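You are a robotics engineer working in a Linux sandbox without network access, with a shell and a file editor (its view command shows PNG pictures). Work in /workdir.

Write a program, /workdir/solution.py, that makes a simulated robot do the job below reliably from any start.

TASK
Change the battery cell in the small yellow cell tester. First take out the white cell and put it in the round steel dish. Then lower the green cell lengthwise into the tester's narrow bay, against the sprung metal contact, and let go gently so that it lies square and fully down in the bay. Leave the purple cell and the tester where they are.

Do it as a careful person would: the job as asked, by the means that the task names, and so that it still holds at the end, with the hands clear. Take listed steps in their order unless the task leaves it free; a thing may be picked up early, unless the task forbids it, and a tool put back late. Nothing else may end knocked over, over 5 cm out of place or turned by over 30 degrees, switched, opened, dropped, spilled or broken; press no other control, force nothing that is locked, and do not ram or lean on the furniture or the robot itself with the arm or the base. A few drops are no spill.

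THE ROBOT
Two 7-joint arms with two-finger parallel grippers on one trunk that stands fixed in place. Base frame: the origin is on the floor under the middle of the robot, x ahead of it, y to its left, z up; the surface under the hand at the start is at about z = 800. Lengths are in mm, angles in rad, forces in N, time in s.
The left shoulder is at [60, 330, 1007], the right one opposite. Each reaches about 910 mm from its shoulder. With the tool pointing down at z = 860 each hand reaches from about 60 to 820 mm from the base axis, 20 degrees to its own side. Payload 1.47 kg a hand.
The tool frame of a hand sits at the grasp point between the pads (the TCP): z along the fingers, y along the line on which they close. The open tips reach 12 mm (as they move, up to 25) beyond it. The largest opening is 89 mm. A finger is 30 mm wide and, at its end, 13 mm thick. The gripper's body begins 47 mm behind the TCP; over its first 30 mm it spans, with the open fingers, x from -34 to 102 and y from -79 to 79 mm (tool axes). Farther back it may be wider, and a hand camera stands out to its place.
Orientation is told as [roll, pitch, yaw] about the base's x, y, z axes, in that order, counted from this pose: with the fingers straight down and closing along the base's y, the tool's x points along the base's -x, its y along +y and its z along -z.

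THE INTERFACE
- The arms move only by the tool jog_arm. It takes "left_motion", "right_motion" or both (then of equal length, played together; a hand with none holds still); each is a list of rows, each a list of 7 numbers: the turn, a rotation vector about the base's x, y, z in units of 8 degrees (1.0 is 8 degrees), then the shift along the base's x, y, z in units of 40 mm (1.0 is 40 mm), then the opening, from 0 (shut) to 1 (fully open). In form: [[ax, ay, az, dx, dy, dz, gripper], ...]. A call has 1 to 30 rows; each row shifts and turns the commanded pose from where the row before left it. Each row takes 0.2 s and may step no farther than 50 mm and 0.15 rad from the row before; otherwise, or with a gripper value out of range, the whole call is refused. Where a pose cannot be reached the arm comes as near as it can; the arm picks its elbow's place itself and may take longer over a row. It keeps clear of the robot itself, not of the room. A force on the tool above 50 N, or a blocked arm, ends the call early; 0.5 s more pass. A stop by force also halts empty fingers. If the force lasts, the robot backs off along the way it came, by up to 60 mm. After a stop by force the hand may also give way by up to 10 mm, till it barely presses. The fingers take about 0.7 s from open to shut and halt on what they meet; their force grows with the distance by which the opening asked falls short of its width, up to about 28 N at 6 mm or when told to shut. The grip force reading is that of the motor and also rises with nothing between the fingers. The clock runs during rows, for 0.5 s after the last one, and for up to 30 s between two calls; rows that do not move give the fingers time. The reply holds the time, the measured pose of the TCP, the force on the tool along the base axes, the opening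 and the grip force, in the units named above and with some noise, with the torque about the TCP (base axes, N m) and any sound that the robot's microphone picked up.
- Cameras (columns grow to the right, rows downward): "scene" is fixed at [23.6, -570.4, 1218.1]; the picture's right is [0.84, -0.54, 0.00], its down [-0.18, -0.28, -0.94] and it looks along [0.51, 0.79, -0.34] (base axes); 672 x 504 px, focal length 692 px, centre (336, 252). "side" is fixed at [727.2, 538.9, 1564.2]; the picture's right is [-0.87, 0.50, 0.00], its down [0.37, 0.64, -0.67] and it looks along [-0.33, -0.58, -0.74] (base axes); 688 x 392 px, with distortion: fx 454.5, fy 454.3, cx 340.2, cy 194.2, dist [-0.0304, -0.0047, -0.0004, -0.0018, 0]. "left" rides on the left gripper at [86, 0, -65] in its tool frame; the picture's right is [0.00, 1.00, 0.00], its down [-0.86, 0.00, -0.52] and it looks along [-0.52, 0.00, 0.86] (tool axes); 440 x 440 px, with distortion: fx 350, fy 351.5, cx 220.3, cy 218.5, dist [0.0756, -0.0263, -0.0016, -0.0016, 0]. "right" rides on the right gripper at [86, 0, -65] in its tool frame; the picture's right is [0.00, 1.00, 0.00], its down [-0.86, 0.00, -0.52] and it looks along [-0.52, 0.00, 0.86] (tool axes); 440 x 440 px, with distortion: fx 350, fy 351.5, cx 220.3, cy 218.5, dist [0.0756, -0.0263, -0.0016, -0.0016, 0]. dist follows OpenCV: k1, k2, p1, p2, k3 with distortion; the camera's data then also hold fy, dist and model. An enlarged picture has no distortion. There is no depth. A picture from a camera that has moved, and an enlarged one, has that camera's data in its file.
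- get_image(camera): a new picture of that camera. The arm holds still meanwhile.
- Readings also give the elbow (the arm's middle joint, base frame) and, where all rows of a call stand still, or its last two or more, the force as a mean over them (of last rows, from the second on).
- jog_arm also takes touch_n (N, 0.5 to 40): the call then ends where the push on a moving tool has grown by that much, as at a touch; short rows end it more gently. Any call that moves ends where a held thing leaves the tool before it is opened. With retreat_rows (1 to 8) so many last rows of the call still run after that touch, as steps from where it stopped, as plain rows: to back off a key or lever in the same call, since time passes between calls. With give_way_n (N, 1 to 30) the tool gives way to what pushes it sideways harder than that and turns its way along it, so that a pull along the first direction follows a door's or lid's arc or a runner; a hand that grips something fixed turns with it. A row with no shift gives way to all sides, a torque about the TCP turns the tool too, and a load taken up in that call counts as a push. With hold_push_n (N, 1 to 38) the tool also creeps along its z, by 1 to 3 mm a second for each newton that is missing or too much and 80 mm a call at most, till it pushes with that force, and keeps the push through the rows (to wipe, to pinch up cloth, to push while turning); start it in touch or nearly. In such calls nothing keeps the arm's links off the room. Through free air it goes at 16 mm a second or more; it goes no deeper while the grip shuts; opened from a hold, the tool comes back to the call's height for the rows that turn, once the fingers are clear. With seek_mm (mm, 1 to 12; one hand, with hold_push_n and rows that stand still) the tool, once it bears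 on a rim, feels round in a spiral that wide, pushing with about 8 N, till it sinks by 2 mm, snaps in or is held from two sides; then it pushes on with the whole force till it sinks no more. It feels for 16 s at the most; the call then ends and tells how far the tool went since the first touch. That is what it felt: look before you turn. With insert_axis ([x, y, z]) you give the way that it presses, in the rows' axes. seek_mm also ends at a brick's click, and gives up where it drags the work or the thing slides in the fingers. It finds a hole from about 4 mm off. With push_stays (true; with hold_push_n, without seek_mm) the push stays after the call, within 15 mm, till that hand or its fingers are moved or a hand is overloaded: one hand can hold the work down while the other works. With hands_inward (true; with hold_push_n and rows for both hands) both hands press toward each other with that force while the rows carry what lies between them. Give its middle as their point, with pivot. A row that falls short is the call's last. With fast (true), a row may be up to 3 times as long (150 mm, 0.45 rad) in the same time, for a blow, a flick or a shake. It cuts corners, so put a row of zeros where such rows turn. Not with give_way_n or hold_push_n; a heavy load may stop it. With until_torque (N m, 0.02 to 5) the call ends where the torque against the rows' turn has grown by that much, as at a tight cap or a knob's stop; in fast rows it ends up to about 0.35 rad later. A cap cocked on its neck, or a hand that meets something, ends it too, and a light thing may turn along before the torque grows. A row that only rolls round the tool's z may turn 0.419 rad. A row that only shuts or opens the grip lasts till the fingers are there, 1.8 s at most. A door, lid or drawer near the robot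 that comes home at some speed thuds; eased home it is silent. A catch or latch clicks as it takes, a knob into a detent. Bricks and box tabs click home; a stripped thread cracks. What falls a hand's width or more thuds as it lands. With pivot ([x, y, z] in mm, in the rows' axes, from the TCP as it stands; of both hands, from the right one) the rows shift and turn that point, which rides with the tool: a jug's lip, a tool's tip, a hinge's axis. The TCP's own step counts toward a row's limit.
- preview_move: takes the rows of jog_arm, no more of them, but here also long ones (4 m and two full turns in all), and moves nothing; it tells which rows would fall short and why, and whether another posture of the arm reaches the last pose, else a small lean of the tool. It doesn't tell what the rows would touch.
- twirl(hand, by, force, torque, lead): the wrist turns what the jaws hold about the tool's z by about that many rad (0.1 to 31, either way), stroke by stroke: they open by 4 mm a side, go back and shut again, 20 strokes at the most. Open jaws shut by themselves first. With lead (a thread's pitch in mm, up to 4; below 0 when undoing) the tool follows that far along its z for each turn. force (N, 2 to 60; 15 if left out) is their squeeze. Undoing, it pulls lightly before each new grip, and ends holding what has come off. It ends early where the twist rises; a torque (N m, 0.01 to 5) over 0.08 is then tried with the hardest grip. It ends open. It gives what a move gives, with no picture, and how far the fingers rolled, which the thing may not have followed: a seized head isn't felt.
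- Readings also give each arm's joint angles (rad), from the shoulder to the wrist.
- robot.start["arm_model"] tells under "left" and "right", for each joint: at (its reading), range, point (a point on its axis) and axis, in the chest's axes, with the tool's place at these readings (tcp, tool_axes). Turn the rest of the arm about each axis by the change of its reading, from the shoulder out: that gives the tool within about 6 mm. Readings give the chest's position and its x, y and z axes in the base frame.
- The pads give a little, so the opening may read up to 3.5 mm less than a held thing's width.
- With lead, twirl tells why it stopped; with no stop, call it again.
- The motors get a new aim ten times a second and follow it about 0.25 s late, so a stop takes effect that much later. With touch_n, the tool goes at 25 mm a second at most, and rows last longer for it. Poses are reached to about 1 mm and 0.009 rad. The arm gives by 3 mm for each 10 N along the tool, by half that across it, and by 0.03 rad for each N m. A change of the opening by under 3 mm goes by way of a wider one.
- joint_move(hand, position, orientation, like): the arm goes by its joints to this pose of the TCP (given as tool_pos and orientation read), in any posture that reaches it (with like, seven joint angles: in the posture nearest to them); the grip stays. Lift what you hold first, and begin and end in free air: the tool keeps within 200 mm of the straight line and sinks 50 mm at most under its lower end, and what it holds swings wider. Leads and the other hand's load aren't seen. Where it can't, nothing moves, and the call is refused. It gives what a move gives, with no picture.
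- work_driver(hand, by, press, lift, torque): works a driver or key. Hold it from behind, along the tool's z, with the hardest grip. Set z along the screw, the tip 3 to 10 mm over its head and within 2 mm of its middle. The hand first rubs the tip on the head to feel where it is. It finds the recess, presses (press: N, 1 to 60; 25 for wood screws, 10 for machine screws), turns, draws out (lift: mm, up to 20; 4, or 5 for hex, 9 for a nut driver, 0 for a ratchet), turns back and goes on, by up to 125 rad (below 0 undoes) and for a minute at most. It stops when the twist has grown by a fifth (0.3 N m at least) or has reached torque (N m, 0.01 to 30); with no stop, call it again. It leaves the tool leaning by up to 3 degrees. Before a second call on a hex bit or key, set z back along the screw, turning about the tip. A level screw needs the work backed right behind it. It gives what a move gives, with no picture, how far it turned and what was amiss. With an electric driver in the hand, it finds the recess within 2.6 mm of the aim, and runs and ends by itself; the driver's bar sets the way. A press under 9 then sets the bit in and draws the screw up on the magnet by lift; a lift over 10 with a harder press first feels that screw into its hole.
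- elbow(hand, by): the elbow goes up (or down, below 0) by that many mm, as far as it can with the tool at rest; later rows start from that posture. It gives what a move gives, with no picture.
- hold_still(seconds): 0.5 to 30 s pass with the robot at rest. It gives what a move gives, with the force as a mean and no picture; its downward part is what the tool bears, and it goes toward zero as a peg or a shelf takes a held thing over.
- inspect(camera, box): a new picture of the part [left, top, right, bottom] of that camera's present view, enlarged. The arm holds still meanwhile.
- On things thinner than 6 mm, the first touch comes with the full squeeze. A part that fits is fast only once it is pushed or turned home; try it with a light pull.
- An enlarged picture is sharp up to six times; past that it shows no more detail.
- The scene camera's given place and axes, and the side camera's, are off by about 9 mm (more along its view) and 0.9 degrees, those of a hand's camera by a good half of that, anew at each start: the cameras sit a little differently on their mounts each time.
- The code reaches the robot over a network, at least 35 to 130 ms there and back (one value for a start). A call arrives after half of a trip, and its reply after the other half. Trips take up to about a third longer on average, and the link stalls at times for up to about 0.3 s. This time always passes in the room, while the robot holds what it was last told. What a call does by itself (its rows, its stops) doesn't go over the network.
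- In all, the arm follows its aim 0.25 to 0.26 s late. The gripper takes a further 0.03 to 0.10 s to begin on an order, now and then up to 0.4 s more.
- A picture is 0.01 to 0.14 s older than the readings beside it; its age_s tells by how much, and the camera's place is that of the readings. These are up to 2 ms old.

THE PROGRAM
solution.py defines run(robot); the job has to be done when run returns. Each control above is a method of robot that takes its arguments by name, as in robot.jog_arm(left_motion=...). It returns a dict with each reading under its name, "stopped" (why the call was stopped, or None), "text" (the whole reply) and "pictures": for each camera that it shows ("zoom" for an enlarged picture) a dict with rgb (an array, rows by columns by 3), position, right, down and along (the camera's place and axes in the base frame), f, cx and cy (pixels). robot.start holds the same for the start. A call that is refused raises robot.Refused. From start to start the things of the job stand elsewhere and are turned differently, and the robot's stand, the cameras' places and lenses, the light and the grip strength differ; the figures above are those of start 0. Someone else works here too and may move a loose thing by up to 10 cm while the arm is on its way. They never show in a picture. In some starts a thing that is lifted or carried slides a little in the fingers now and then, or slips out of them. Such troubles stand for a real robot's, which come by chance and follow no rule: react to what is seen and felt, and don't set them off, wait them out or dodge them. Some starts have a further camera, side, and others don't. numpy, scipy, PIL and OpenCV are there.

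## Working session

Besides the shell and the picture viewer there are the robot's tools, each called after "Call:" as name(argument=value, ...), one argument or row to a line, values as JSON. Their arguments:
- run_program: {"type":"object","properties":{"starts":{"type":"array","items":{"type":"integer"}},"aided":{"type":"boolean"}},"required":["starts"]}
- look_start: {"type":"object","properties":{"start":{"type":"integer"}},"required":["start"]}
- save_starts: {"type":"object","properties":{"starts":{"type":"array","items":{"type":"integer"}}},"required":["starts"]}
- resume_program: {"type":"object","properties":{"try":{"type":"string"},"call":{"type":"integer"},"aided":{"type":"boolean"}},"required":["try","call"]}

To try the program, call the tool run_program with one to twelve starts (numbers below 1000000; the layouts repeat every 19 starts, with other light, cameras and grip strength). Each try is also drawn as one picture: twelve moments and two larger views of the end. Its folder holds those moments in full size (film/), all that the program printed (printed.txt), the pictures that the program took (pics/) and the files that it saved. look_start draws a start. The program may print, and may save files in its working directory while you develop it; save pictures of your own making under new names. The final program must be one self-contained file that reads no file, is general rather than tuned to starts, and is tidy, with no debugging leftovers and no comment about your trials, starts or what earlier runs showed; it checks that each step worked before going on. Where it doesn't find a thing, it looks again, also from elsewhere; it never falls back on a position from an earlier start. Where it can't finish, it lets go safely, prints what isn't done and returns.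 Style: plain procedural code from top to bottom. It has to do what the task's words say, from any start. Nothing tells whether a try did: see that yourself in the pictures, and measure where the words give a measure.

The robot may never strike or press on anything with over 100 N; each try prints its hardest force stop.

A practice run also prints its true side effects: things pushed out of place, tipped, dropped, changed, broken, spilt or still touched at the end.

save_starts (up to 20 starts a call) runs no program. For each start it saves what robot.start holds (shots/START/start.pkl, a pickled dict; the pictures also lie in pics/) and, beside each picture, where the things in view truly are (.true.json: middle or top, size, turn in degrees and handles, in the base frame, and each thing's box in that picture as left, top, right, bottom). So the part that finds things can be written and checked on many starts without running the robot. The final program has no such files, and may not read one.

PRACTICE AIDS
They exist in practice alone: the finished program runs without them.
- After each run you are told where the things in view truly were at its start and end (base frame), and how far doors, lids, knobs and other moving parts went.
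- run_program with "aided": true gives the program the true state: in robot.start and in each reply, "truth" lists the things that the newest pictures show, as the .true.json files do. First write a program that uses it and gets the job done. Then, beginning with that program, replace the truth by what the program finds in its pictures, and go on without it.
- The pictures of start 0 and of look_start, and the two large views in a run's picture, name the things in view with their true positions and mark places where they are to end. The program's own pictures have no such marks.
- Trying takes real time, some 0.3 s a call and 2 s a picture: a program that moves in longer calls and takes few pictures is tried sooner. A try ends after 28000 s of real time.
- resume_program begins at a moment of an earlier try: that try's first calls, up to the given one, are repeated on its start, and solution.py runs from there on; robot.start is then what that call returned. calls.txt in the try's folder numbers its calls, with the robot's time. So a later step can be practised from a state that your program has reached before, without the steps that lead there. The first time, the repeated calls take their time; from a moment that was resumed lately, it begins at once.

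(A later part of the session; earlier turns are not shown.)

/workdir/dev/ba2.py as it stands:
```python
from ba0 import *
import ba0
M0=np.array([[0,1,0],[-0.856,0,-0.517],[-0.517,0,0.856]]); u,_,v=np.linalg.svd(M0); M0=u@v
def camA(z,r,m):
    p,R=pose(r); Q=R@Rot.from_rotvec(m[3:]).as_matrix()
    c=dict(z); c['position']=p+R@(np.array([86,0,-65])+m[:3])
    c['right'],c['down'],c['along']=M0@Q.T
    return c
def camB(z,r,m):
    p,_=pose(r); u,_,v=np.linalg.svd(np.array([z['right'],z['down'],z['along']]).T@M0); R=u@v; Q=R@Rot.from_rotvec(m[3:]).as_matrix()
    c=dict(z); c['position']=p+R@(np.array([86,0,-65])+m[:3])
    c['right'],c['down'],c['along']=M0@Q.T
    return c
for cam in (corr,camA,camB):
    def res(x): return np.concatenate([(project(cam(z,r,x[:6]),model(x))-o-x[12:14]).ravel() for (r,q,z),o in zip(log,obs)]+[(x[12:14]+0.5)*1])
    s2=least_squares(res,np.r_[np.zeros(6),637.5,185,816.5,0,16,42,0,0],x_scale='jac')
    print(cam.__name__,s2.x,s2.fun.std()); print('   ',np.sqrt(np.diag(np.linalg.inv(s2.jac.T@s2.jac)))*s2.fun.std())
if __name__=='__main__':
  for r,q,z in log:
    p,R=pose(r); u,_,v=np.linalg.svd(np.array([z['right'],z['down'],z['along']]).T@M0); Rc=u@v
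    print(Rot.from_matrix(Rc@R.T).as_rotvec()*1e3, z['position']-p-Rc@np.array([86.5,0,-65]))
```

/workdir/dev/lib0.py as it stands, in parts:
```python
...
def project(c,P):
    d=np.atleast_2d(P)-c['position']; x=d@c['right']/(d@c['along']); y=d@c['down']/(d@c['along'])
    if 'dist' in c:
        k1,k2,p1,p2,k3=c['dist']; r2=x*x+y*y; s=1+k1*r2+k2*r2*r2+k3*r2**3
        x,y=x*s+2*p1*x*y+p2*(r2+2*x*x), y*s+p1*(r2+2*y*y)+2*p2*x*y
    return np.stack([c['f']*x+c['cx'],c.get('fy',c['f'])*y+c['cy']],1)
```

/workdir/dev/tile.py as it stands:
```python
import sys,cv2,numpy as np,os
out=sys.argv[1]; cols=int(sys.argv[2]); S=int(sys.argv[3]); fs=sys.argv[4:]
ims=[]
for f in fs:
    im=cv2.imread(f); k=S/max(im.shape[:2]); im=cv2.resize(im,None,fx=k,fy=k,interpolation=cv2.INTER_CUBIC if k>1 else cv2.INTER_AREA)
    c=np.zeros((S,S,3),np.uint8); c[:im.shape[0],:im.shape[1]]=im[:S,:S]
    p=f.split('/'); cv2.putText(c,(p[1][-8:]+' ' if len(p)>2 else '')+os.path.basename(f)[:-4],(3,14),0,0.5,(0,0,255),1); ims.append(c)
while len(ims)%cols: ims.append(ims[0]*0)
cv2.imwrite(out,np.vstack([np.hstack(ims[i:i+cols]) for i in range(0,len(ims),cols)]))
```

```bash
cd /workdir; cat > dev/ba3.py <<'E'
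from ba2 import *
cams=[camB(z,r,s2.x[:6]) for r,q,z in log]
for c in cams: c['cx']-=s2.x[12]; c['cy']-=s2.x[13]
dz=0.45
def box(x0,x1,y0,y1,z0,z1):
    P=np.array([[x,y,z+dz] for x in(x0,x1) for y in(y0,y1) for z in(z0,z1)])
    return [(P[a],P[b]) for a in range(8) for b in range(a) if bin(a^b).count('1')==1]
def draw(i,E,k=4,crop=None):
    c=cams[i]; im=cv2.resize((255*(c['rgb'][...,::-1]/255.)**0.6).astype(np.uint8),None,fx=k,fy=k,interpolation=cv2.INTER_CUBIC)
    for a,b in E:
        u=(project(c,[a,b])+0.5)*k-0.5
        cv2.line(im,tuple((u[0]*16).astype(int)),tuple((u[1]*16).astype(int)),(255,0,255),1,cv2.LINE_AA,4)
    m=(project(c,[crop])[0]*k).astype(int); h=330
    im=cv2.copyMakeBorder(im,h,h,h,h,0)
    return im[m[1]:m[1]+2*h,m[0]:m[0]+2*h]
if __name__=='__main__':
    E=box(657,659.5,140.5,202.5,816,820)+box(678.5,681,140.5,202.5,816,820)+box(659.5,678.5,140.5,143.5,816,827)+box(657,681,202.5,205.5,816,828)+box(663,675,193.5,195,817,824)
    E+=box(663,675,197,198,830,830)
    cv2.imwrite('pics/t.png',np.vstack([np.hstack([draw(i,E,crop=[669,y,822]) for i in v]) for y,v in [(145,(0,5,7)),(198,(0,7,8)),(198,(1,5,9))]]))
E
python3 dev/ba3.py >/dev/null
```

```text
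(no output)
```

View /workdir/pics/t.png

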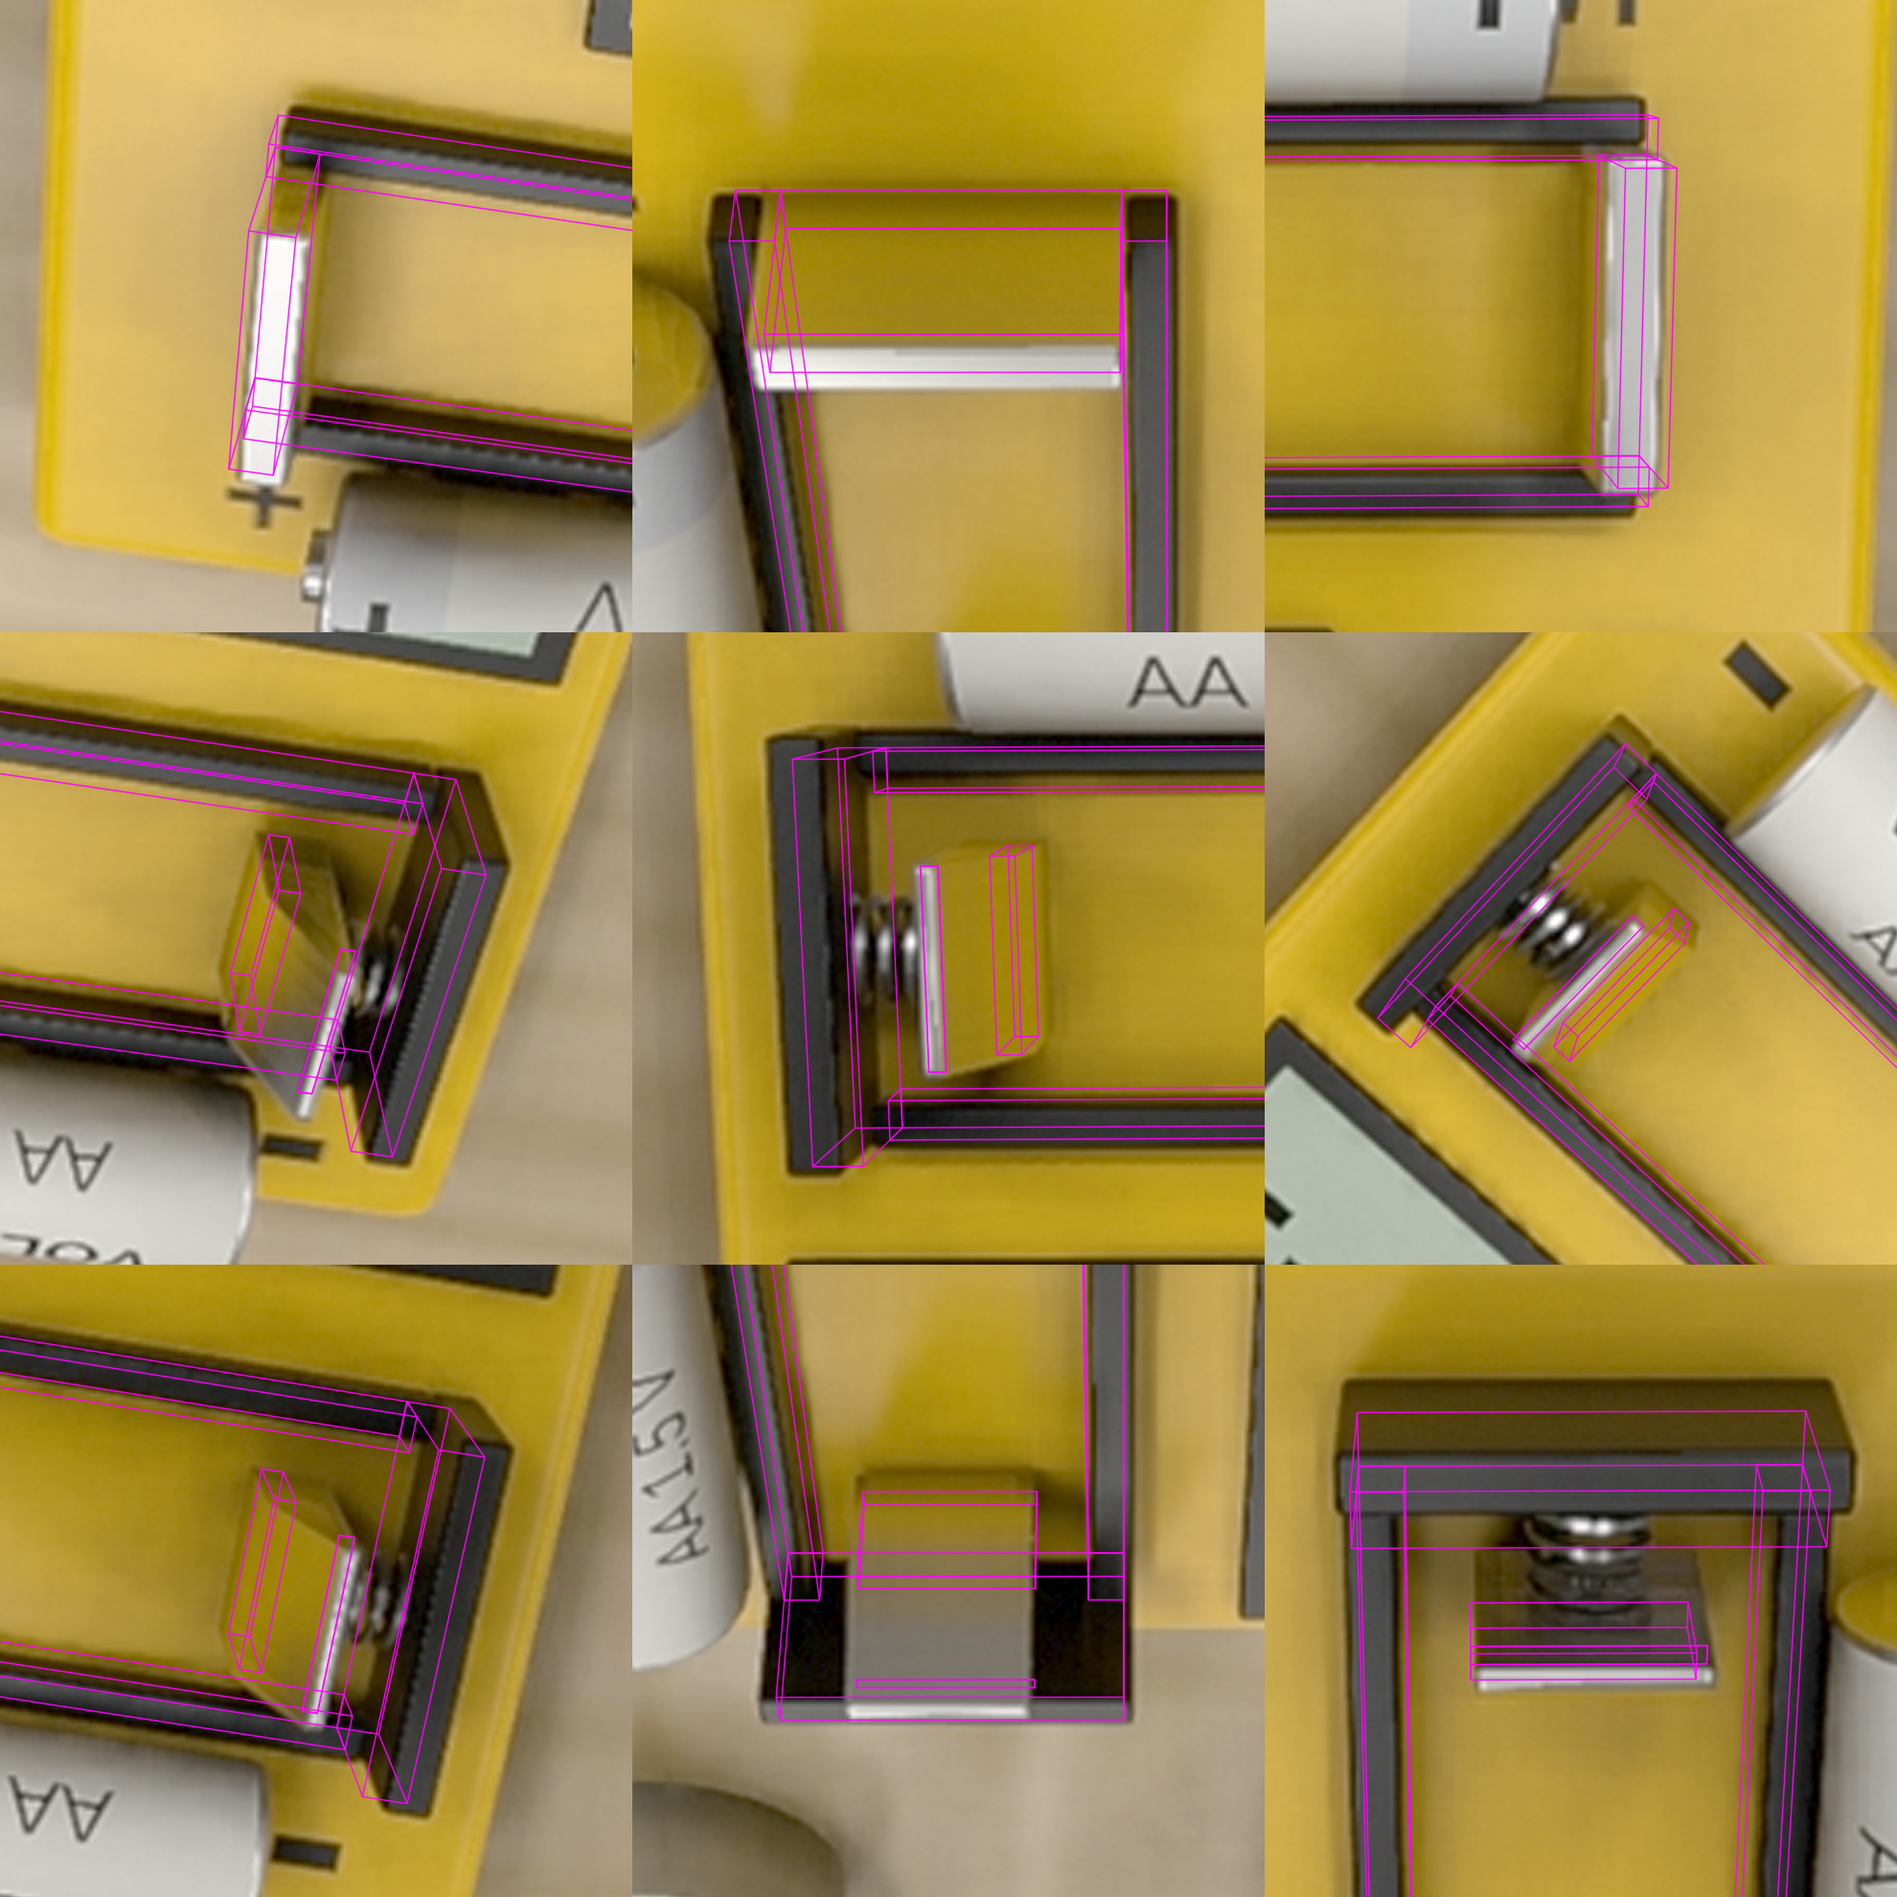

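```bash
cd /workdir; cat > dev/ba4.py <<'E'
from ba3 import *
E=box(656.7,659.2,141.2,203.6,816,819.6)+box(679.3,681.8,141.2,203.6,816,819.6)+box(659.3,679.2,141.2,144.3,816,827.2)+box(656.7,681.8,203.6,206.8,816,827.6)
prof=[(192.4,816.8),(192.4,824.5),(196.4,832),(197.5,832),(197.5,816.8)]
for x in (663.1,675.3):
    E+=[(np.array([x,*prof[i]])+[0,0,dz],np.array([x,*prof[i-1]])+[0,0,dz]) for i in range(5)]
E+=[(np.array([663.1,*p])+[0,0,dz],np.array([675.3,*p])+[0,0,dz]) for p in prof]
def ring(y,r,cx=689.3,cz=823.1):
    a=np.linspace(0,2*np.pi,25); P=np.stack([cx+r*np.cos(a),np.full(25,y),cz+dz+r*np.sin(a)],1); return list(zip(P[1:],P[:-1]))
E+=ring(146.3,2.6)+ring(147.8,7.1)+ring(196.7,7.1)+ring(156.3,7.1)
cv2.imwrite('pics/t.png',np.vstack([np.hstack([draw(i,E,crop=[675,y,822]) for i in v]) for y,v in [(150,(0,5,7)),(198,(0,7,8)),(198,(1,5,9))]]))
E
python3 dev/ba4.py >/dev/null
```

```text
(no output)
```

View /workdir/pics/t.png

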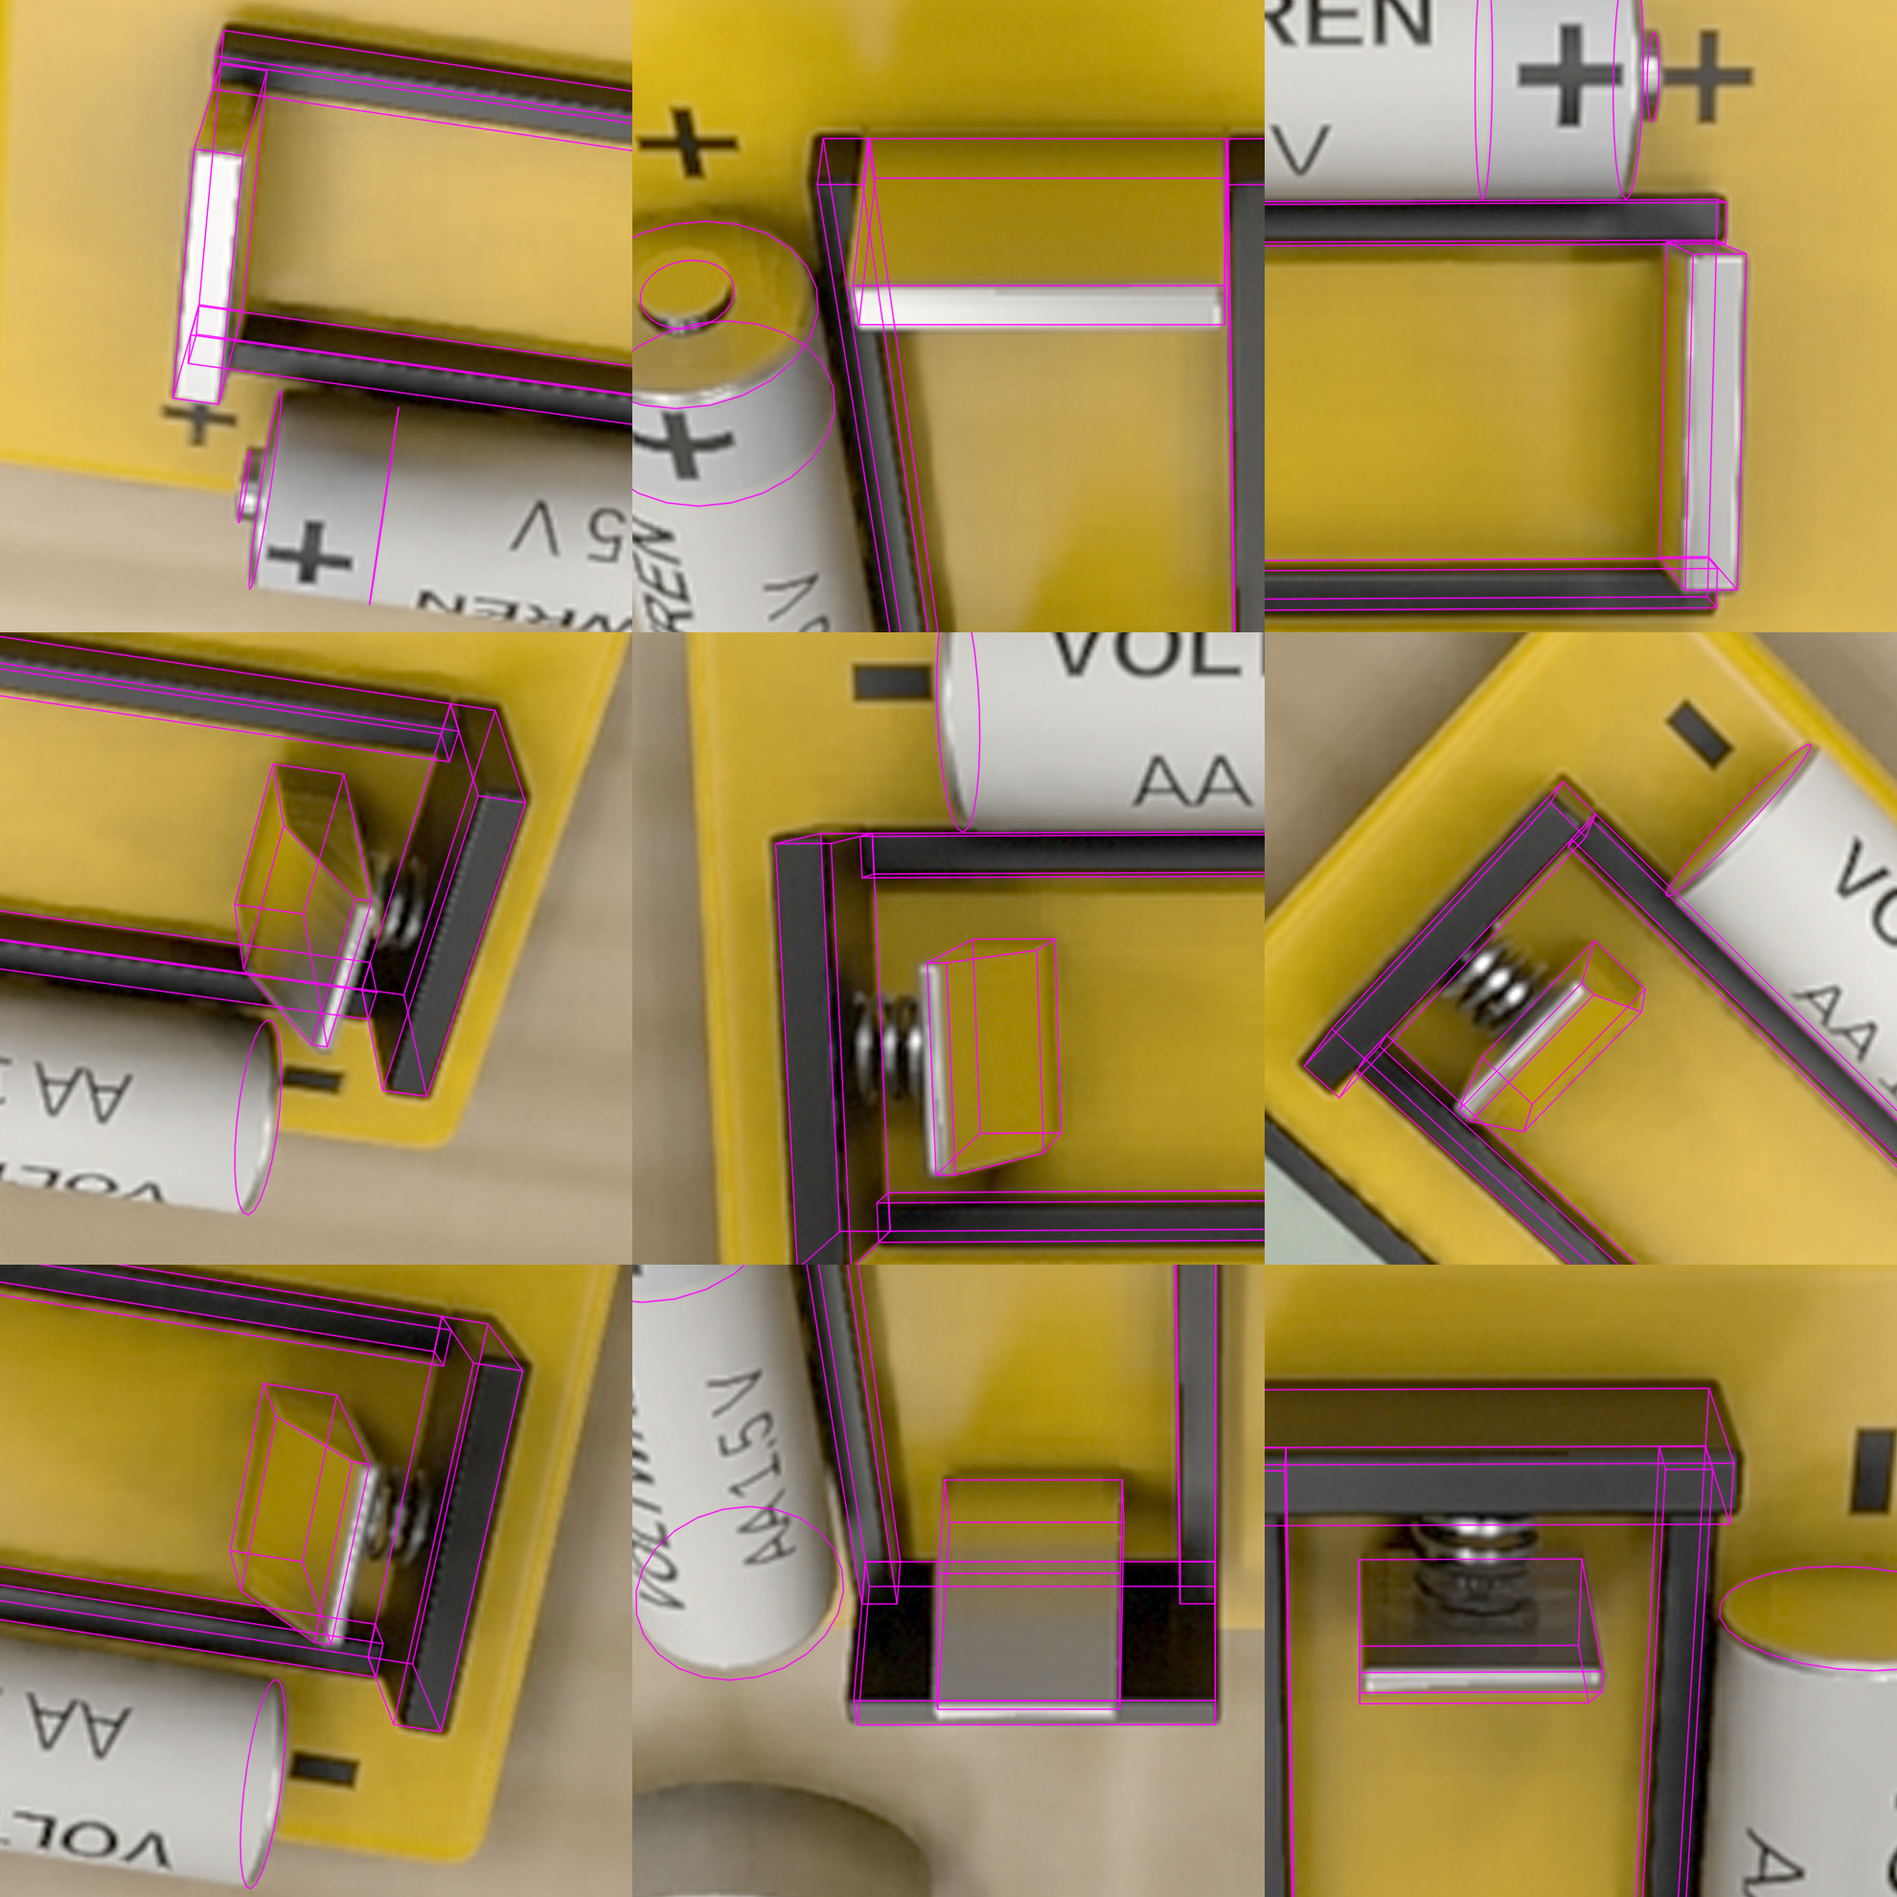

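```bash
cd /workdir; cat > dev/lib1.py <<'E'
import numpy as np, cv2, pickle
from scipy.spatial.transform import Rotation as Rot
R0=np.diag([-1.,1,-1])
S={}
def ori(yaw,tilt=0): return Rot.from_euler('yz',[tilt,yaw],degrees=True).as_matrix()@R0
def pose(h='left'):
    r=S['r']; return np.array(r[h+'_tool_pos'],float), Rot.from_euler('xyz',r[h+'_orientation']).as_matrix()@R0
def init(robot):
    S['robot']=robot; S['r']=robot.start
    for h in('left','right'): S[h]=pose(h); S[h+'g']=robot.start[h+'_gripper_width']/89
def move(p=None,R=None,g=None,h='left',step=30,extra=0,tag='',**k):
    p0,Ra=S[h]; p=p0 if p is None else np.array(p,float); R=Ra if R is None else R
    g=S[h+'g'] if g is None else g/89
    rv=Rot.from_matrix(R@Ra.T).as_rotvec(); d=p-p0
    n=int(max(1,np.ceil(np.linalg.norm(d)/step),np.ceil(np.linalg.norm(rv)/0.14)))
    rows=[list(np.degrees(rv)/8/n)+list(d/40/n)+[min(g,1)]]*n+[[0]*6+[min(g,1)]]*extra
    for i in range(0,len(rows),30):
        r=S['r']=S['robot'].jog_arm(**{h+'_motion':rows[i:i+30]},**k)
        if r['stopped']: break
    S[h]=(p,R); S[h+'g']=g
    if r['stopped'] and d@d>0: S[h]=(p0+d*((pose(h)[0]-p0)@d)/(d@d),R)
    print(tag,np.round(p,1),'err',np.round(pose(h)[0]-p,1),np.round(Rot.from_matrix(pose(h)[1]@R.T).as_rotvec()*1e3),'w',r[h+'_gripper_width'],r[h+'_grasp_force'],'F',r.get(h+'_mean force',r[h+'_ft_force']),r[h+'_moment'],(r['stopped'] or '')[:70],r['time_s'])
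    return r
def settle(p,tol,n=8):
    p=np.array(p,float)
    for i in range(n):
        e=p-pose()[0]
        if np.all(np.abs(e)<=tol): return True
        move(S['left'][0]+0.6*e,tag='  settle')
def pic(c='left',box=None):
    q=S['robot'].get_image(camera=c) if box is None else S['robot'].inspect(camera=c,box=box)
    print('     truth',[(t['name'][:6],t.get('centre'),t.get('yaw'),t.get('tilt'),t.get('now')) for t in q.get('truth',[]) if t['name'] in('white battery cell','green battery cell','cell tester','sprung contact')])
    return list(q['pictures'].values())[0]
E
cat dev/lib1.py > solution.py; cat >> solution.py <<'E'
def run(robot):
    init(robot)
    move([330,-330,1100],h='right')
    move([689.3,171.5,900],ori(90),26)
    move([689.3,171.5,846.2],step=10,extra=1)
    settle([689.3,171.5,846.0],[.6,1,.35])
    pic(); pic('scene',[375,250,490,345])
    move(g=0,extra=2)
    pic('left',[150,130,290,330]); pic('scene',[375,250,490,345])
    move([689.3,171.5,900],step=8)
    pic('left',[150,130,290,330])
    move([360,-51,900],step=25)
    pic()
    move([360,-51,850],step=12)
    move([360,-51,820],step=2,touch_n=2)
    move(g=28,extra=2)
    move([360,-51,920]); pic()
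    move([570,121,900],ori(156),34); pic()
    move([570,121,830.2],step=12,extra=1)
    settle([570,121,829.8],[1,1,.35])
    pic('left',[150,130,290,330])
    move(g=0,extra=2)
    pic('left',[150,130,290,330])
    move([570,121,880],step=8)
    move([669.2,170.2,880],ori(90))
    pic('left',[150,130,290,330]); pic()
    move([669.2,170.2,866],step=5,extra=1)
    pic('left',[150,130,290,330]); pic('scene',[375,250,490,345])
    for z in np.arange(865,843,-1.):
        r=move([669.2,170.2+np.clip((858-z)/3,0,1),z],extra=3)
        if z%4==0: pic('scene',[385,260,470,330])
        if abs(r['left_ft_force'][2])>12: break
    pic('left',[150,130,290,330]);pic('scene',[385,260,470,330])
    move(g=22,extra=3)
    move([669.2,170.2,900],step=8); pic('left',[110,110,330,330])
    move([560,250,950]); pic('scene',[385,260,470,330])
E
```

```text
(no output)
```

Call:
run_program(
  starts=[0],
  aided=true,
)

```text
start 0: the program ran to its end; ended at 80 s after 77 calls; force stops 0; side effects: none; picture: runs/005_start0/film.png
truly, at the start (base frame, mm): white battery cell middle [689.0, 171.0, 823.0], turned -90.0 degrees; dish top [360.0, -51.0, 814.0], turned 128.0 degrees; green battery cell middle [570.0, 121.0, 807.0], turned -24.0 degrees; tester bay top [669.0, 171.0, 816.0], turned -90.0 degrees; kitchen scale tare button middle [514.0, 385.0, 819.0], slid to -0.0 (shut 0.0, open 2.0); steel parts dish middle [360.0, -51.0, 821.0], turned 128.0 degrees; grey resin ball cup middle [620.0, 270.0, 806.0], turned -90.0 degrees; kitchen scale middle [600.0, 440.0, 809.0], turned -90.0 degrees; sprung contact middle [669.0, 195.0, 824.0], slid to -0.0 (shut 0.0, open 5.0); cell tester key middle [638.0, 142.0, 818.0], slid to -0.0 (shut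 0.0, open 2.0); cell tester middle [660.0, 170.0, 814.0], turned -90.0 degrees; white resin ball cup middle [700.0, 280.0, 806.0], turned -90.0 degrees; lab beaker middle [710.0, -95.0, 847.0], turned -90.0 degrees; purple battery cell middle [659.0, 50.0, 807.0], turned -90.0 degrees; curing time dial middle [772.0, 315.0, 826.0], turned to 0.0 degrees (shut 0.0, open 180.0)
truly, at the end (base frame, mm): white battery cell middle [358.0, -50.0, 821.0], turned -90.0 degrees; dish top [360.0, -51.0, 814.0], turned 128.0 degrees; green battery cell middle [587.0, 191.0, 807.0], turned -24.0 degrees; tester bay top [669.0, 171.0, 816.0], turned -90.0 degrees; grey resin ball cup middle [620.0, 270.0, 806.0], turned -90.0 degrees; sprung contact middle [669.0, 195.0, 824.0], slid to -0.0 (shut 0.0, open 5.0); cell tester key middle [638.0, 142.0, 818.0], slid to -0.0 (shut 0.0, open 2.0); cell tester middle [660.0, 170.0, 814.0], turned -90.0 degrees; kitchen scale tare button middle [514.0, 385.0, 819.0], slid to -0.0 (shut 0.0, open 2.0); white resin ball cup middle [700.0, 280.0, 806.0], turned -90.0 degrees; kitchen scale middle [600.0, 440.0, 809.0], turned -90.0 degrees; curing time dial middle [772.0, 315.0, 826.0], turned to 0.0 degrees (shut 0.0, open 180.0); purple battery cell middle [659.0, 50.0, 807.0], turned -90.0 degrees; curing box start key middle [778.0, 370.0, 825.0], slid to -0.0 (shut 0.0, open 2.0); curing box lid middle [863.0, 370.0, 975.0], turned to -0.0 degrees (shut 0.0, open 100.0); ultrasonic bath start key middle [818.0, 40.0, 867.0], slid to -0.0 (shut 0.0, open 2.0)
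truly, parts that move: kitchen scale tare button slides from 0 (shut) to 2 (open) mm: -0 at the start, -0 to -0 on the way, -0 at the end; sprung contact slides from 0 (shut) to 5 (open) mm: -0 at the start, -0 to -0 on the way, -0 at the end; cell tester key slides from 0 (shut) to 2 (open) mm: -0 at the start, -0 to -0 on the way, -0 at the end; curing time dial turns from 0 (shut) to 180 (open) degrees: 0 at the start, 0 to 0 on the way, 0 at the end; ultrasonic bath start key slides from 0 (shut) to 2 (open) mm: -0 at the start, -0 to -0 on the way, -0 at the end; curing box start key slides from 0 (shut) to 2 (open) mm: -0 at the start, -0 to -0 on the way, -0 at the end; curing box lid turns from 0 (shut) to 100 (open) degrees: -0 at the start, -0 to -0 on the way, -0 at the end
 w 0.0 22.2 F [0.0, 0.0, 0.25] [0.01, 0.0, -0.02]  63.6
 [669.2 171.2 850. ] err [ 0.1  0.3 -0.9] [-3.  4.  1.] w 0.0 22.9 F [0.09, -0.07, 0.2] [-0.03, 0.0, 0.0]  64.9
 [669.2 171.2 849. ] err [0.1 0.2 0.2] [-3.  4.  1.] w 0.0 21.8 F [0.0, 0.27, 0.18] [0.0, 0.02, -0.01]  66.3
 [669.2 171.2 848. ] err [ 0.1  0.2 -0.4] [-3.  4.  1.] w 0.0 22.2 F [0.12, 0.22, -0.11] [-0.01, -0.01, 0.0]  67.7
     truth [('white ', [358.0, -50.0, 821.0], -90.0, 9, None), ('green ', [587.0, 191.0, 807.0], -24.0, 39, None), ('sprung', [669.0, 195.0, 824.0], None, None, -0.0), ('cell t', [660.0, 170.0, 814.0], -90.0, 0, None)]
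 [669.2 171.2 847. ] err [0.1 0.2 0.6] [-3.  4.  1.] w 0.0 22.4 F [0.15, -0.03, 0.22] [0.01, -0.01, 0.0]  69.1
 [669.2 171.2 846. ] err [ 0.3  0.2 -0.5] [-3.  4.  1.] w 0.0 22.7 F [0.33, -0.14, 0.07] [0.02, -0.02, 0.03]  70.5
 [669.2 171.2 845. ] err [-0.6  0.8 -0.2] [-3.  4.  1.] w 0.0 23.0 F [-0.22, 0.06, 0.03] [0.01, 0.01, 0.0]  71.9
 [669.2 171.2 844. ] err [-0.5  0.9 -0.2] [-3.  4.  1.] w 0.0 22.8 F [-0.07, -0.16, -0.38] [-0.01, -0.01, 0.02]  73.2
     truth [('white ', [358.0, -50.0, 821.0], -90.0, 9, None), ('green ', [587.0, 191.0, 807.0], -24.0, 39, None), ('sprung', [669.0, 195.0, 824.0], None, None, -0.0), ('cell t', [660.0, 170.0, 814.0], -90.0, 0, None)]
     truth [('white ', [358.0, -50.0, 821.0], -90.0, 9, None), ('green ', [587.0, 191.0, 807.0], -24.0, 39, None), ('sprung', [669.0, 195.0, 824.0], None, None, -0.0), ('cell t', [660.0, 170.0, 814.0], -90.0, 0, None)]
     truth [('white ', [358.0, -50.0, 821.0], -90.0, 9, None), ('green ', [587.0, 191.0, 807.0], -24.0, 39, None), ('sprung', [669.0, 195.0, 824.0], None, None, -0.0), ('cell t', [660.0, 170.0, 814.0], -90.0, 0, None)]
 [669.2 171.2 844. ] err [-0.4  0.6  1.2] [-3.  2.  1.] w 22.0 0.2 F [-0.3, 0.28, 2.19] [0.03, -0.04, 0.02]  75.0
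 [669.2 170.2 900. ] err [-0.4  1.2  0.1] [-3.  2.  1.] w 22.0 0.0 F [0.1, -0.5, -0.8] [0.01, 0.0, -0.02]  77.2
     truth [('white ', [358.0, -50.0, 821.0], -90.0, 9, None), ('green ', [587.0, 191.0, 807.0], -24.0, 39, None), ('sprung', [669.0, 195.0, 824.0], None, None, -0.0), ('cell t', [660.0, 170.0, 814.0], -90.0, 0, None)]
 [560. 250. 950.] err [ 0.2 -0.6 -0.3] [-3.  4.  1.] w 22.0 0.0 F [0.4, -0.7, -0.5] [-0.03, -0.02, 0.03]  79.6
     truth [('white ', [358.0, -50.0, 821.0], -90.0, 9, None), ('green ', [587.0, 191.0, 807.0], -24.0, 39, None), ('sprung', [669.0, 195.0, 824.0], None, None, -0.0), ('cell t', [660.0, 170.0, 814.0], -90.0, 0, None)]
```

```bash
cd /workdir; cut -c1-230 runs/005_start0/printed.txt | head -42;  python3 dev/tile.py pics/t.png 5 390 $(ls runs/005_start0/pics/*.png | grep -v 000_ | head -10)
```

```text
 [ 330. -330. 1100.] err [-2.2 -0.4  0.6] [ 2. -0. -2.] w 89.0 0.0 F [0.1, -0.1, -0.4] [-0.03, 0.01, -0.04]  2.5
 [689.3 171.5 900. ] err [ 2.2 -0.3  0.3] [4. 5. 3.] w 25.4 0.1 F [1.5, 0.4, -0.1] [0.02, 0.02, -0.04]  5.7
 [689.3 171.5 846.2] err [ 0.1  0.6 -1. ] [2. 4. 0.] w 25.4 0.0 F [0.1, 0.7, -0.8] [0.03, 0.03, 0.01]  7.7
  settle [689.2 171.1 846.7] err [ 0.2  1.4 -0.2] [2. 4. 0.] w 25.4 0.1 F [0.3, -0.8, 0.2] [0.01, 0.03, -0.01]  8.5
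  settle [689.2 170.5 846.4] err [-0.3  0.7  0. ] [2. 4. 0.] w 25.4 0.0 F [0.1, -0.3, 1.1] [0.02, -0.01, 0.01]  9.2
  settle [689.4 170.7 846.1] err [ 0.4  0.3 -0.6] [2. 4. 0.] w 25.4 0.1 F [-0.1, 0.6, 0.0] [0.02, 0.01, 0.02]  10.0
  settle [689.1 171.  846.4] err [ 0.8  0.1 -0.1] [2. 4. 0.] w 25.4 0.0 F [0.2, -0.2, 0.5] [-0.02, -0.02, -0.01]  10.8
  settle [688.8 171.3 846.3] err [ 0.   0.2 -0.7] [2. 4. 0.] w 25.4 0.0 F [0.7, 0.1, -0.2] [0.01, -0.01, -0.04]  11.6
  settle [689.1 171.3 846.5] err [-0.3  0.3 -0.9] [2. 4. 0.] w 25.4 0.0 F [-0.6, 0.0, -0.3] [0.0, 0.02, -0.01]  12.3
  settle [689.4 171.2 846.7] err [ 0.5 -0.  -0.3] [2. 4. 0.] w 25.4 0.1 F [0.4, -0.1, -0.6] [0.02, 0.04, -0.03]  13.1
  settle [689.  171.4 846.5] err [ 0.6 -0.2 -0.3] [2. 4. 0.] w 25.4 0.1 F [-1.0, 0.2, -0.5] [-0.03, 0.0, 0.0]  13.9
     truth [('white ', [689.0, 171.0, 823.0], -90.0, 0, None), ('green ', [570.0, 121.0, 807.0], -24.0, 0, None), ('sprung', [669.0, 195.0, 824.0], None, None, -0.0), ('cell t', [660.0, 170.0, 814.0], -90.0, 0, None)]
     truth [('white ', [689.0, 171.0, 823.0], -90.0, 0, None), ('green ', [570.0, 121.0, 807.0], -24.0, 0, None), ('sprung', [669.0, 195.0, 824.0], None, None, -0.0), ('cell t', [660.0, 170.0, 814.0], -90.0, 0, None)]
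 [689.  171.4 846.5] err [-0.2  0.4  0.1] [-2. -2.  0.] w 13.3 28.4 F [0.07, -0.41, 0.7] [-0.03, -0.03, 0.04]  15.4
     truth [('white ', [689.0, 172.0, 823.0], -90.0, 0, None), ('green ', [570.0, 121.0, 807.0], -24.0, 0, None), ('sprung', [669.0, 195.0, 824.0], None, None, -0.0), ('cell t', [660.0, 170.0, 814.0], -90.0, 0, None)]
     truth [('white ', [689.0, 172.0, 823.0], -90.0, 0, None), ('green ', [570.0, 121.0, 807.0], -24.0, 0, None), ('sprung', [669.0, 195.0, 824.0], None, None, -0.0), ('cell t', [660.0, 170.0, 814.0], -90.0, 0, None)]
 [689.3 171.5 900. ] err [ 0.4 -0.7 -0.5] [-2. -2.  0.] w 13.3 27.7 F [-0.3, -0.2, -0.5] [-0.02, 0.01, 0.01]  17.5
     truth [('white ', [690.0, 171.0, 876.0], -90.0, 0, None), ('green ', [570.0, 121.0, 807.0], -24.0, 0, None), ('sprung', [669.0, 195.0, 824.0], None, None, -0.0), ('cell t', [660.0, 170.0, 814.0], -90.0, 0, None)]
 [360. -51. 900.] err [ 0.3  0.2 -0.7] [-2. -2.  2.] w 13.3 27.8 F [0.9, -1.3, -0.3] [0.0, 0.0, -0.01]  21.4
     truth [('white ', [360.0, -51.0, 875.0], -90.0, 0, None), ('green ', [570.0, 121.0, 807.0], -24.0, 0, None), ('cell t', [660.0, 170.0, 814.0], -90.0, 0, None), ('sprung', [669.0, 195.0, 824.0], None, None, -0.0)]
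 [360. -51. 850.] err [ 0.1 -0.1 -0.4] [-2. -2.  0.] w 13.3 27.8 F [0.3, -0.8, 0.0] [0.01, 0.01, 0.0]  23.1
 [360. -51. 820.] err [-0.4  0.6 24.6] [-2. -2.  0.] w 13.3 28.3 F [0.8, 0.5, 0.0] [-0.05, 0.01, 0.0] stopped in row 4 (left hand): the force on the tool changed by as much 24.5
 [360.  -51.  844.6] err [-0.4  0.5  0. ] [-2. -2.  0.] w 27.7 0.1 F [-0.06, 0.28, 0.06] [-0.03, 0.01, 0.04]  25.9
 [360. -51. 920.] err [-1.2  0.1  0.2] [-2. -2.  0.] w 27.7 0.1 F [-0.1, 0.5, -0.9] [-0.03, -0.01, -0.01]  27.1
     truth [('white ', [358.0, -50.0, 821.0], -90.0, 9, None), ('green ', [570.0, 121.0, 807.0], -24.0, 0, None), ('cell t', [660.0, 170.0, 814.0], -90.0, 0, None), ('sprung', [669.0, 195.0, 824.0], None, None, -0.0)]
 [570. 121. 900.] err [-0.6 -1.   0.9] [-2.  3. -6.] w 33.7 0.2 F [0.7, 0.0, 0.6] [0.0, 0.04, 0.01]  29.7
     truth [('white ', [358.0, -50.0, 821.0], -90.0, 9, None), ('green ', [570.0, 121.0, 807.0], -24.0, 0, None), ('cell t', [660.0, 170.0, 814.0], -90.0, 0, None), ('sprung', [669.0, 195.0, 824.0], None, None, -0.0)]
 [570.  121.  830.2] err [-1.2  0.7 -0.6] [-2.  1.  2.] w 33.7 0.0 F [0.2, 0.6, 0.2] [0.01, 0.0, -0.02]  31.8
  settle [570.7 120.6 830.3] err [-0.7  0.8 -1. ] [-2.  1.  2.] w 33.7 0.1 F [-0.3, 1.4, 0.6] [-0.01, -0.01, -0.02]  32.5
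  settle [570.7 120.3 830.6] err [-0.2  0.6 -0. ] [-3. -1.  2.] w 33.7 0.0 F [0.3, 0.2, -0.3] [0.01, 0.03, 0.0]  33.3
  settle [570.4 120.4 830.1] err [-0.   0.6 -0.8] [-2.  1.  2.] w 33.7 0.1 F [0.3, 0.6, 0.4] [-0.01, -0.02, 0.03]  34.1
  settle [570.2 120.4 830.4] err [ 0.2  0.6 -0.9] [-2.  1.  2.] w 33.7 0.1 F [-0.4, 0.4, -0.3] [0.01, 0.01, 0.0]  34.8
     truth [('white ', [358.0, -50.0, 821.0], -90.0, 9, None), ('green ', [587.0, 191.0, 807.0], -24.0, 39, None), ('cell t', [660.0, 170.0, 814.0], -90.0, 0, None), ('sprung', [669.0, 195.0, 824.0], None, None, -0.0)]
 [570.2 120.4 830.4] err [-0.2 -0.5 -0.9] [-3. -1.  2.] w 0.0 22.5 F [0.16, -0.07, 0.02] [0.01, 0.02, 0.01]  36.5
     truth [('white ', [358.0, -50.0, 821.0], -90.0, 9, None), ('green ', [587.0, 191.0, 807.0], -24.0, 39, None), ('cell t', [660.0, 170.0, 814.0], -90.0, 0, None), ('sprung', [669.0, 195.0, 824.0], None, None, -0.0)]
 [570. 121. 880.] err [-0.3 -0.2 -0.6] [-3. -1.  2.] w 0.0 22.7 F [0.0, 0.0, -0.2] [-0.02, 0.01, 0.01]  38.5
 [669.2 170.2 880. ] err [-0.8 -0.8 -0.4] [-3.  5. -4.] w 0.0 23.1 F [-0.9, -0.5, 0.2] [0.06, -0.03, 0.04]  40.9
     truth [('white ', [358.0, -50.0, 821.0], -90.0, 9, None), ('green ', [587.0, 191.0, 807.0], -24.0, 39, None), ('sprung', [669.0, 195.0, 824.0], None, None, -0.0), ('cell t', [660.0, 170.0, 814.0], -90.0, 0, None)]
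     truth [('white ', [358.0, -50.0, 821.0], -90.0, 9, None), ('green ', [587.0, 191.0, 807.0], -24.0, 39, None), ('sprung', [669.0, 195.0, 824.0], None, None, -0.0), ('cell t', [660.0, 170.0, 814.0], -90.0, 0, None)]
 [669.2 170.2 866. ] err [-0.3  0.  -0.7] [-3.  4.  1.] w 0.0 23.2 F [0.3, 0.1, 0.1] [0.03, 0.01, 0.02]  42.4
     truth [('white ', [358.0, -50.0, 821.0], -90.0, 9, None), ('green ', [587.0, 191.0, 807.0], -24.0, 39, None), ('sprung', [669.0, 195.0, 824.0], None, None, -0.0), ('cell t', [660.0, 170.0, 814.0], -90.0, 0, None)]
     truth [('white ', [358.0, -50.0, 821.0], -90.0, 9, None), ('green ', [587.0, 191.0, 807.0], -24.0, 39, None), ('sprung', [669.0, 195.0, 824.0], None, None, -0.0), ('cell t', [660.0, 170.0, 814.0], -90.0, 0, None)]
```

View /workdir/pics/t.png

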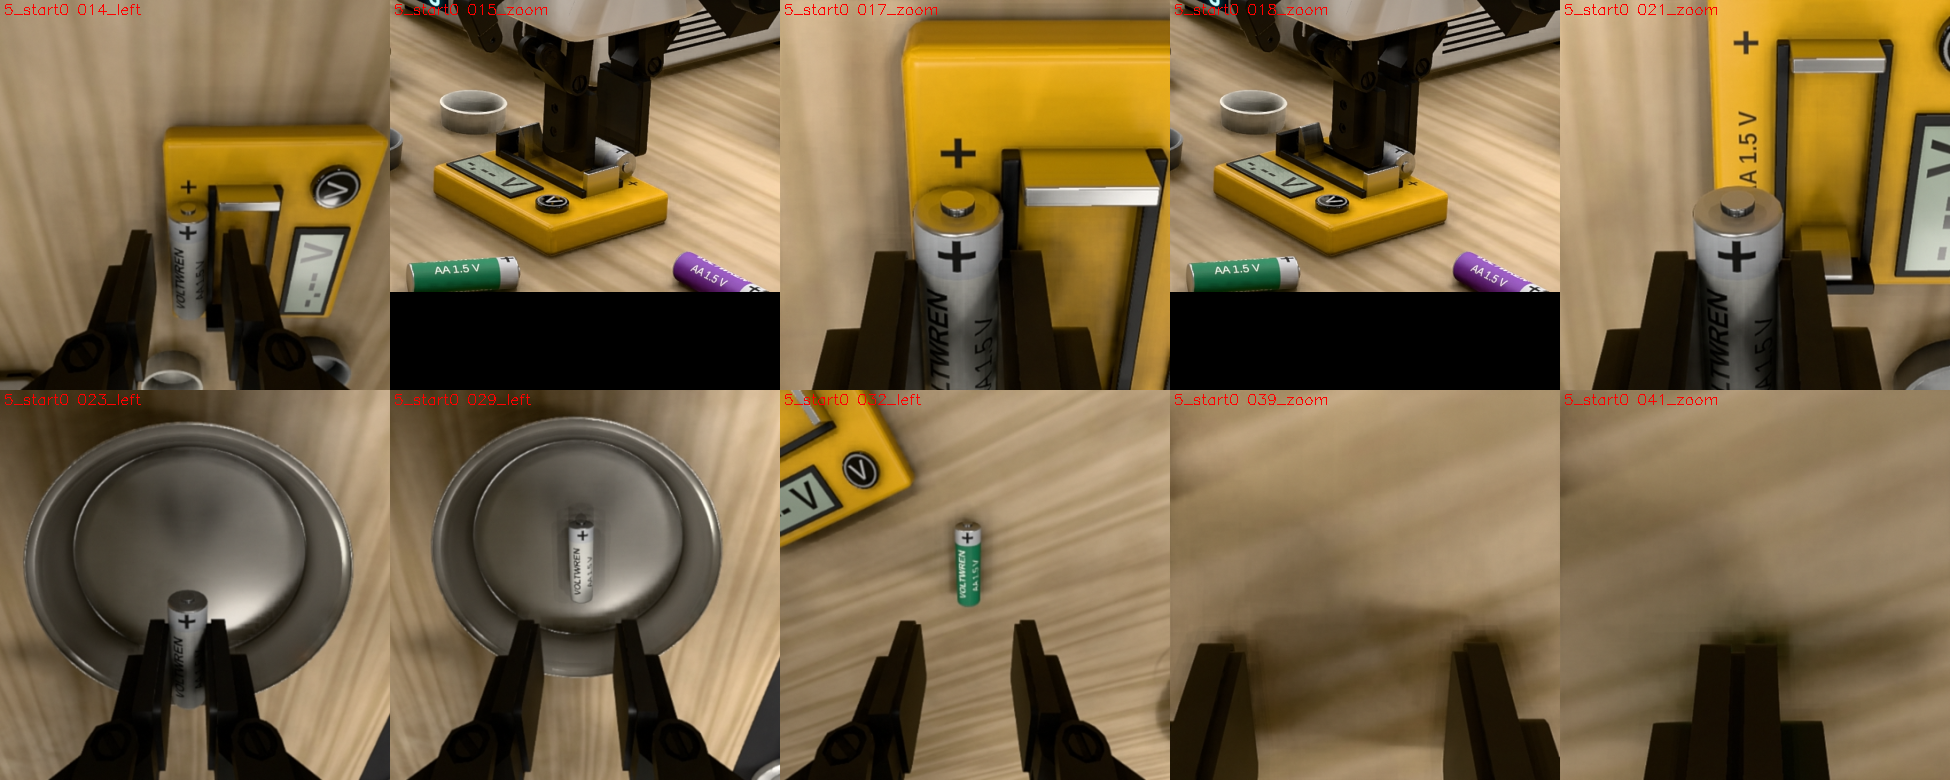

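```bash
cd /workdir; sed -n 25,42p runs/005_start0/calls.txt; cat dev/lib1.py > solution.py; cat >> solution.py <<'E'
def run(robot):
    init(robot)
    move([587,191,900],ori(156),34); pic()
    move([587,191,830.2],step=12,extra=1)
    settle([587,191,829.8],[1,1,.35])
    pic('left',[130,170,310,350])
    move(g=0,extra=2)
    pic('left',[130,170,310,350])
    move([587,191,880],step=8)
    move([669.2,170.2,880],ori(90))
    pic('left',[130,170,310,350]); pic()
    move([669.2,170.2,866],step=5,extra=1)
    pic('left',[130,170,310,350]); pic('scene',[375,250,490,345])
    for z in np.arange(865,843,-1.):
        r=move([669.2,170.2+np.clip((858-z)/3,0,1),z],extra=3)
        if z%4==0: pic('scene',[385,260,470,330])
        if abs(r['left_ft_force'][2])>12: break
    pic('left',[130,170,310,350]);pic('scene',[385,260,470,330])
    move(g=22,extra=3)
    move([669.2,170.2,900],step=8); pic('left',[110,110,330,330])
    move([560,250,950]); pic('scene',[385,260,470,330])
E
```

```text
25 27.1 s get_image
26 29.7 s jog_arm
27 29.8 s get_image
28 31.8 s jog_arm
29 32.5 s jog_arm
30 33.3 s jog_arm
31 34.1 s jog_arm
32 34.8 s jog_arm
33 34.9 s inspect
34 36.5 s jog_arm
35 36.6 s inspect
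36 38.5 s jog_arm
37 40.9 s jog_arm
38 41.0 s inspect
39 41.1 s get_image
40 42.4 s jog_arm
41 42.5 s inspect
42 42.6 s inspect
```

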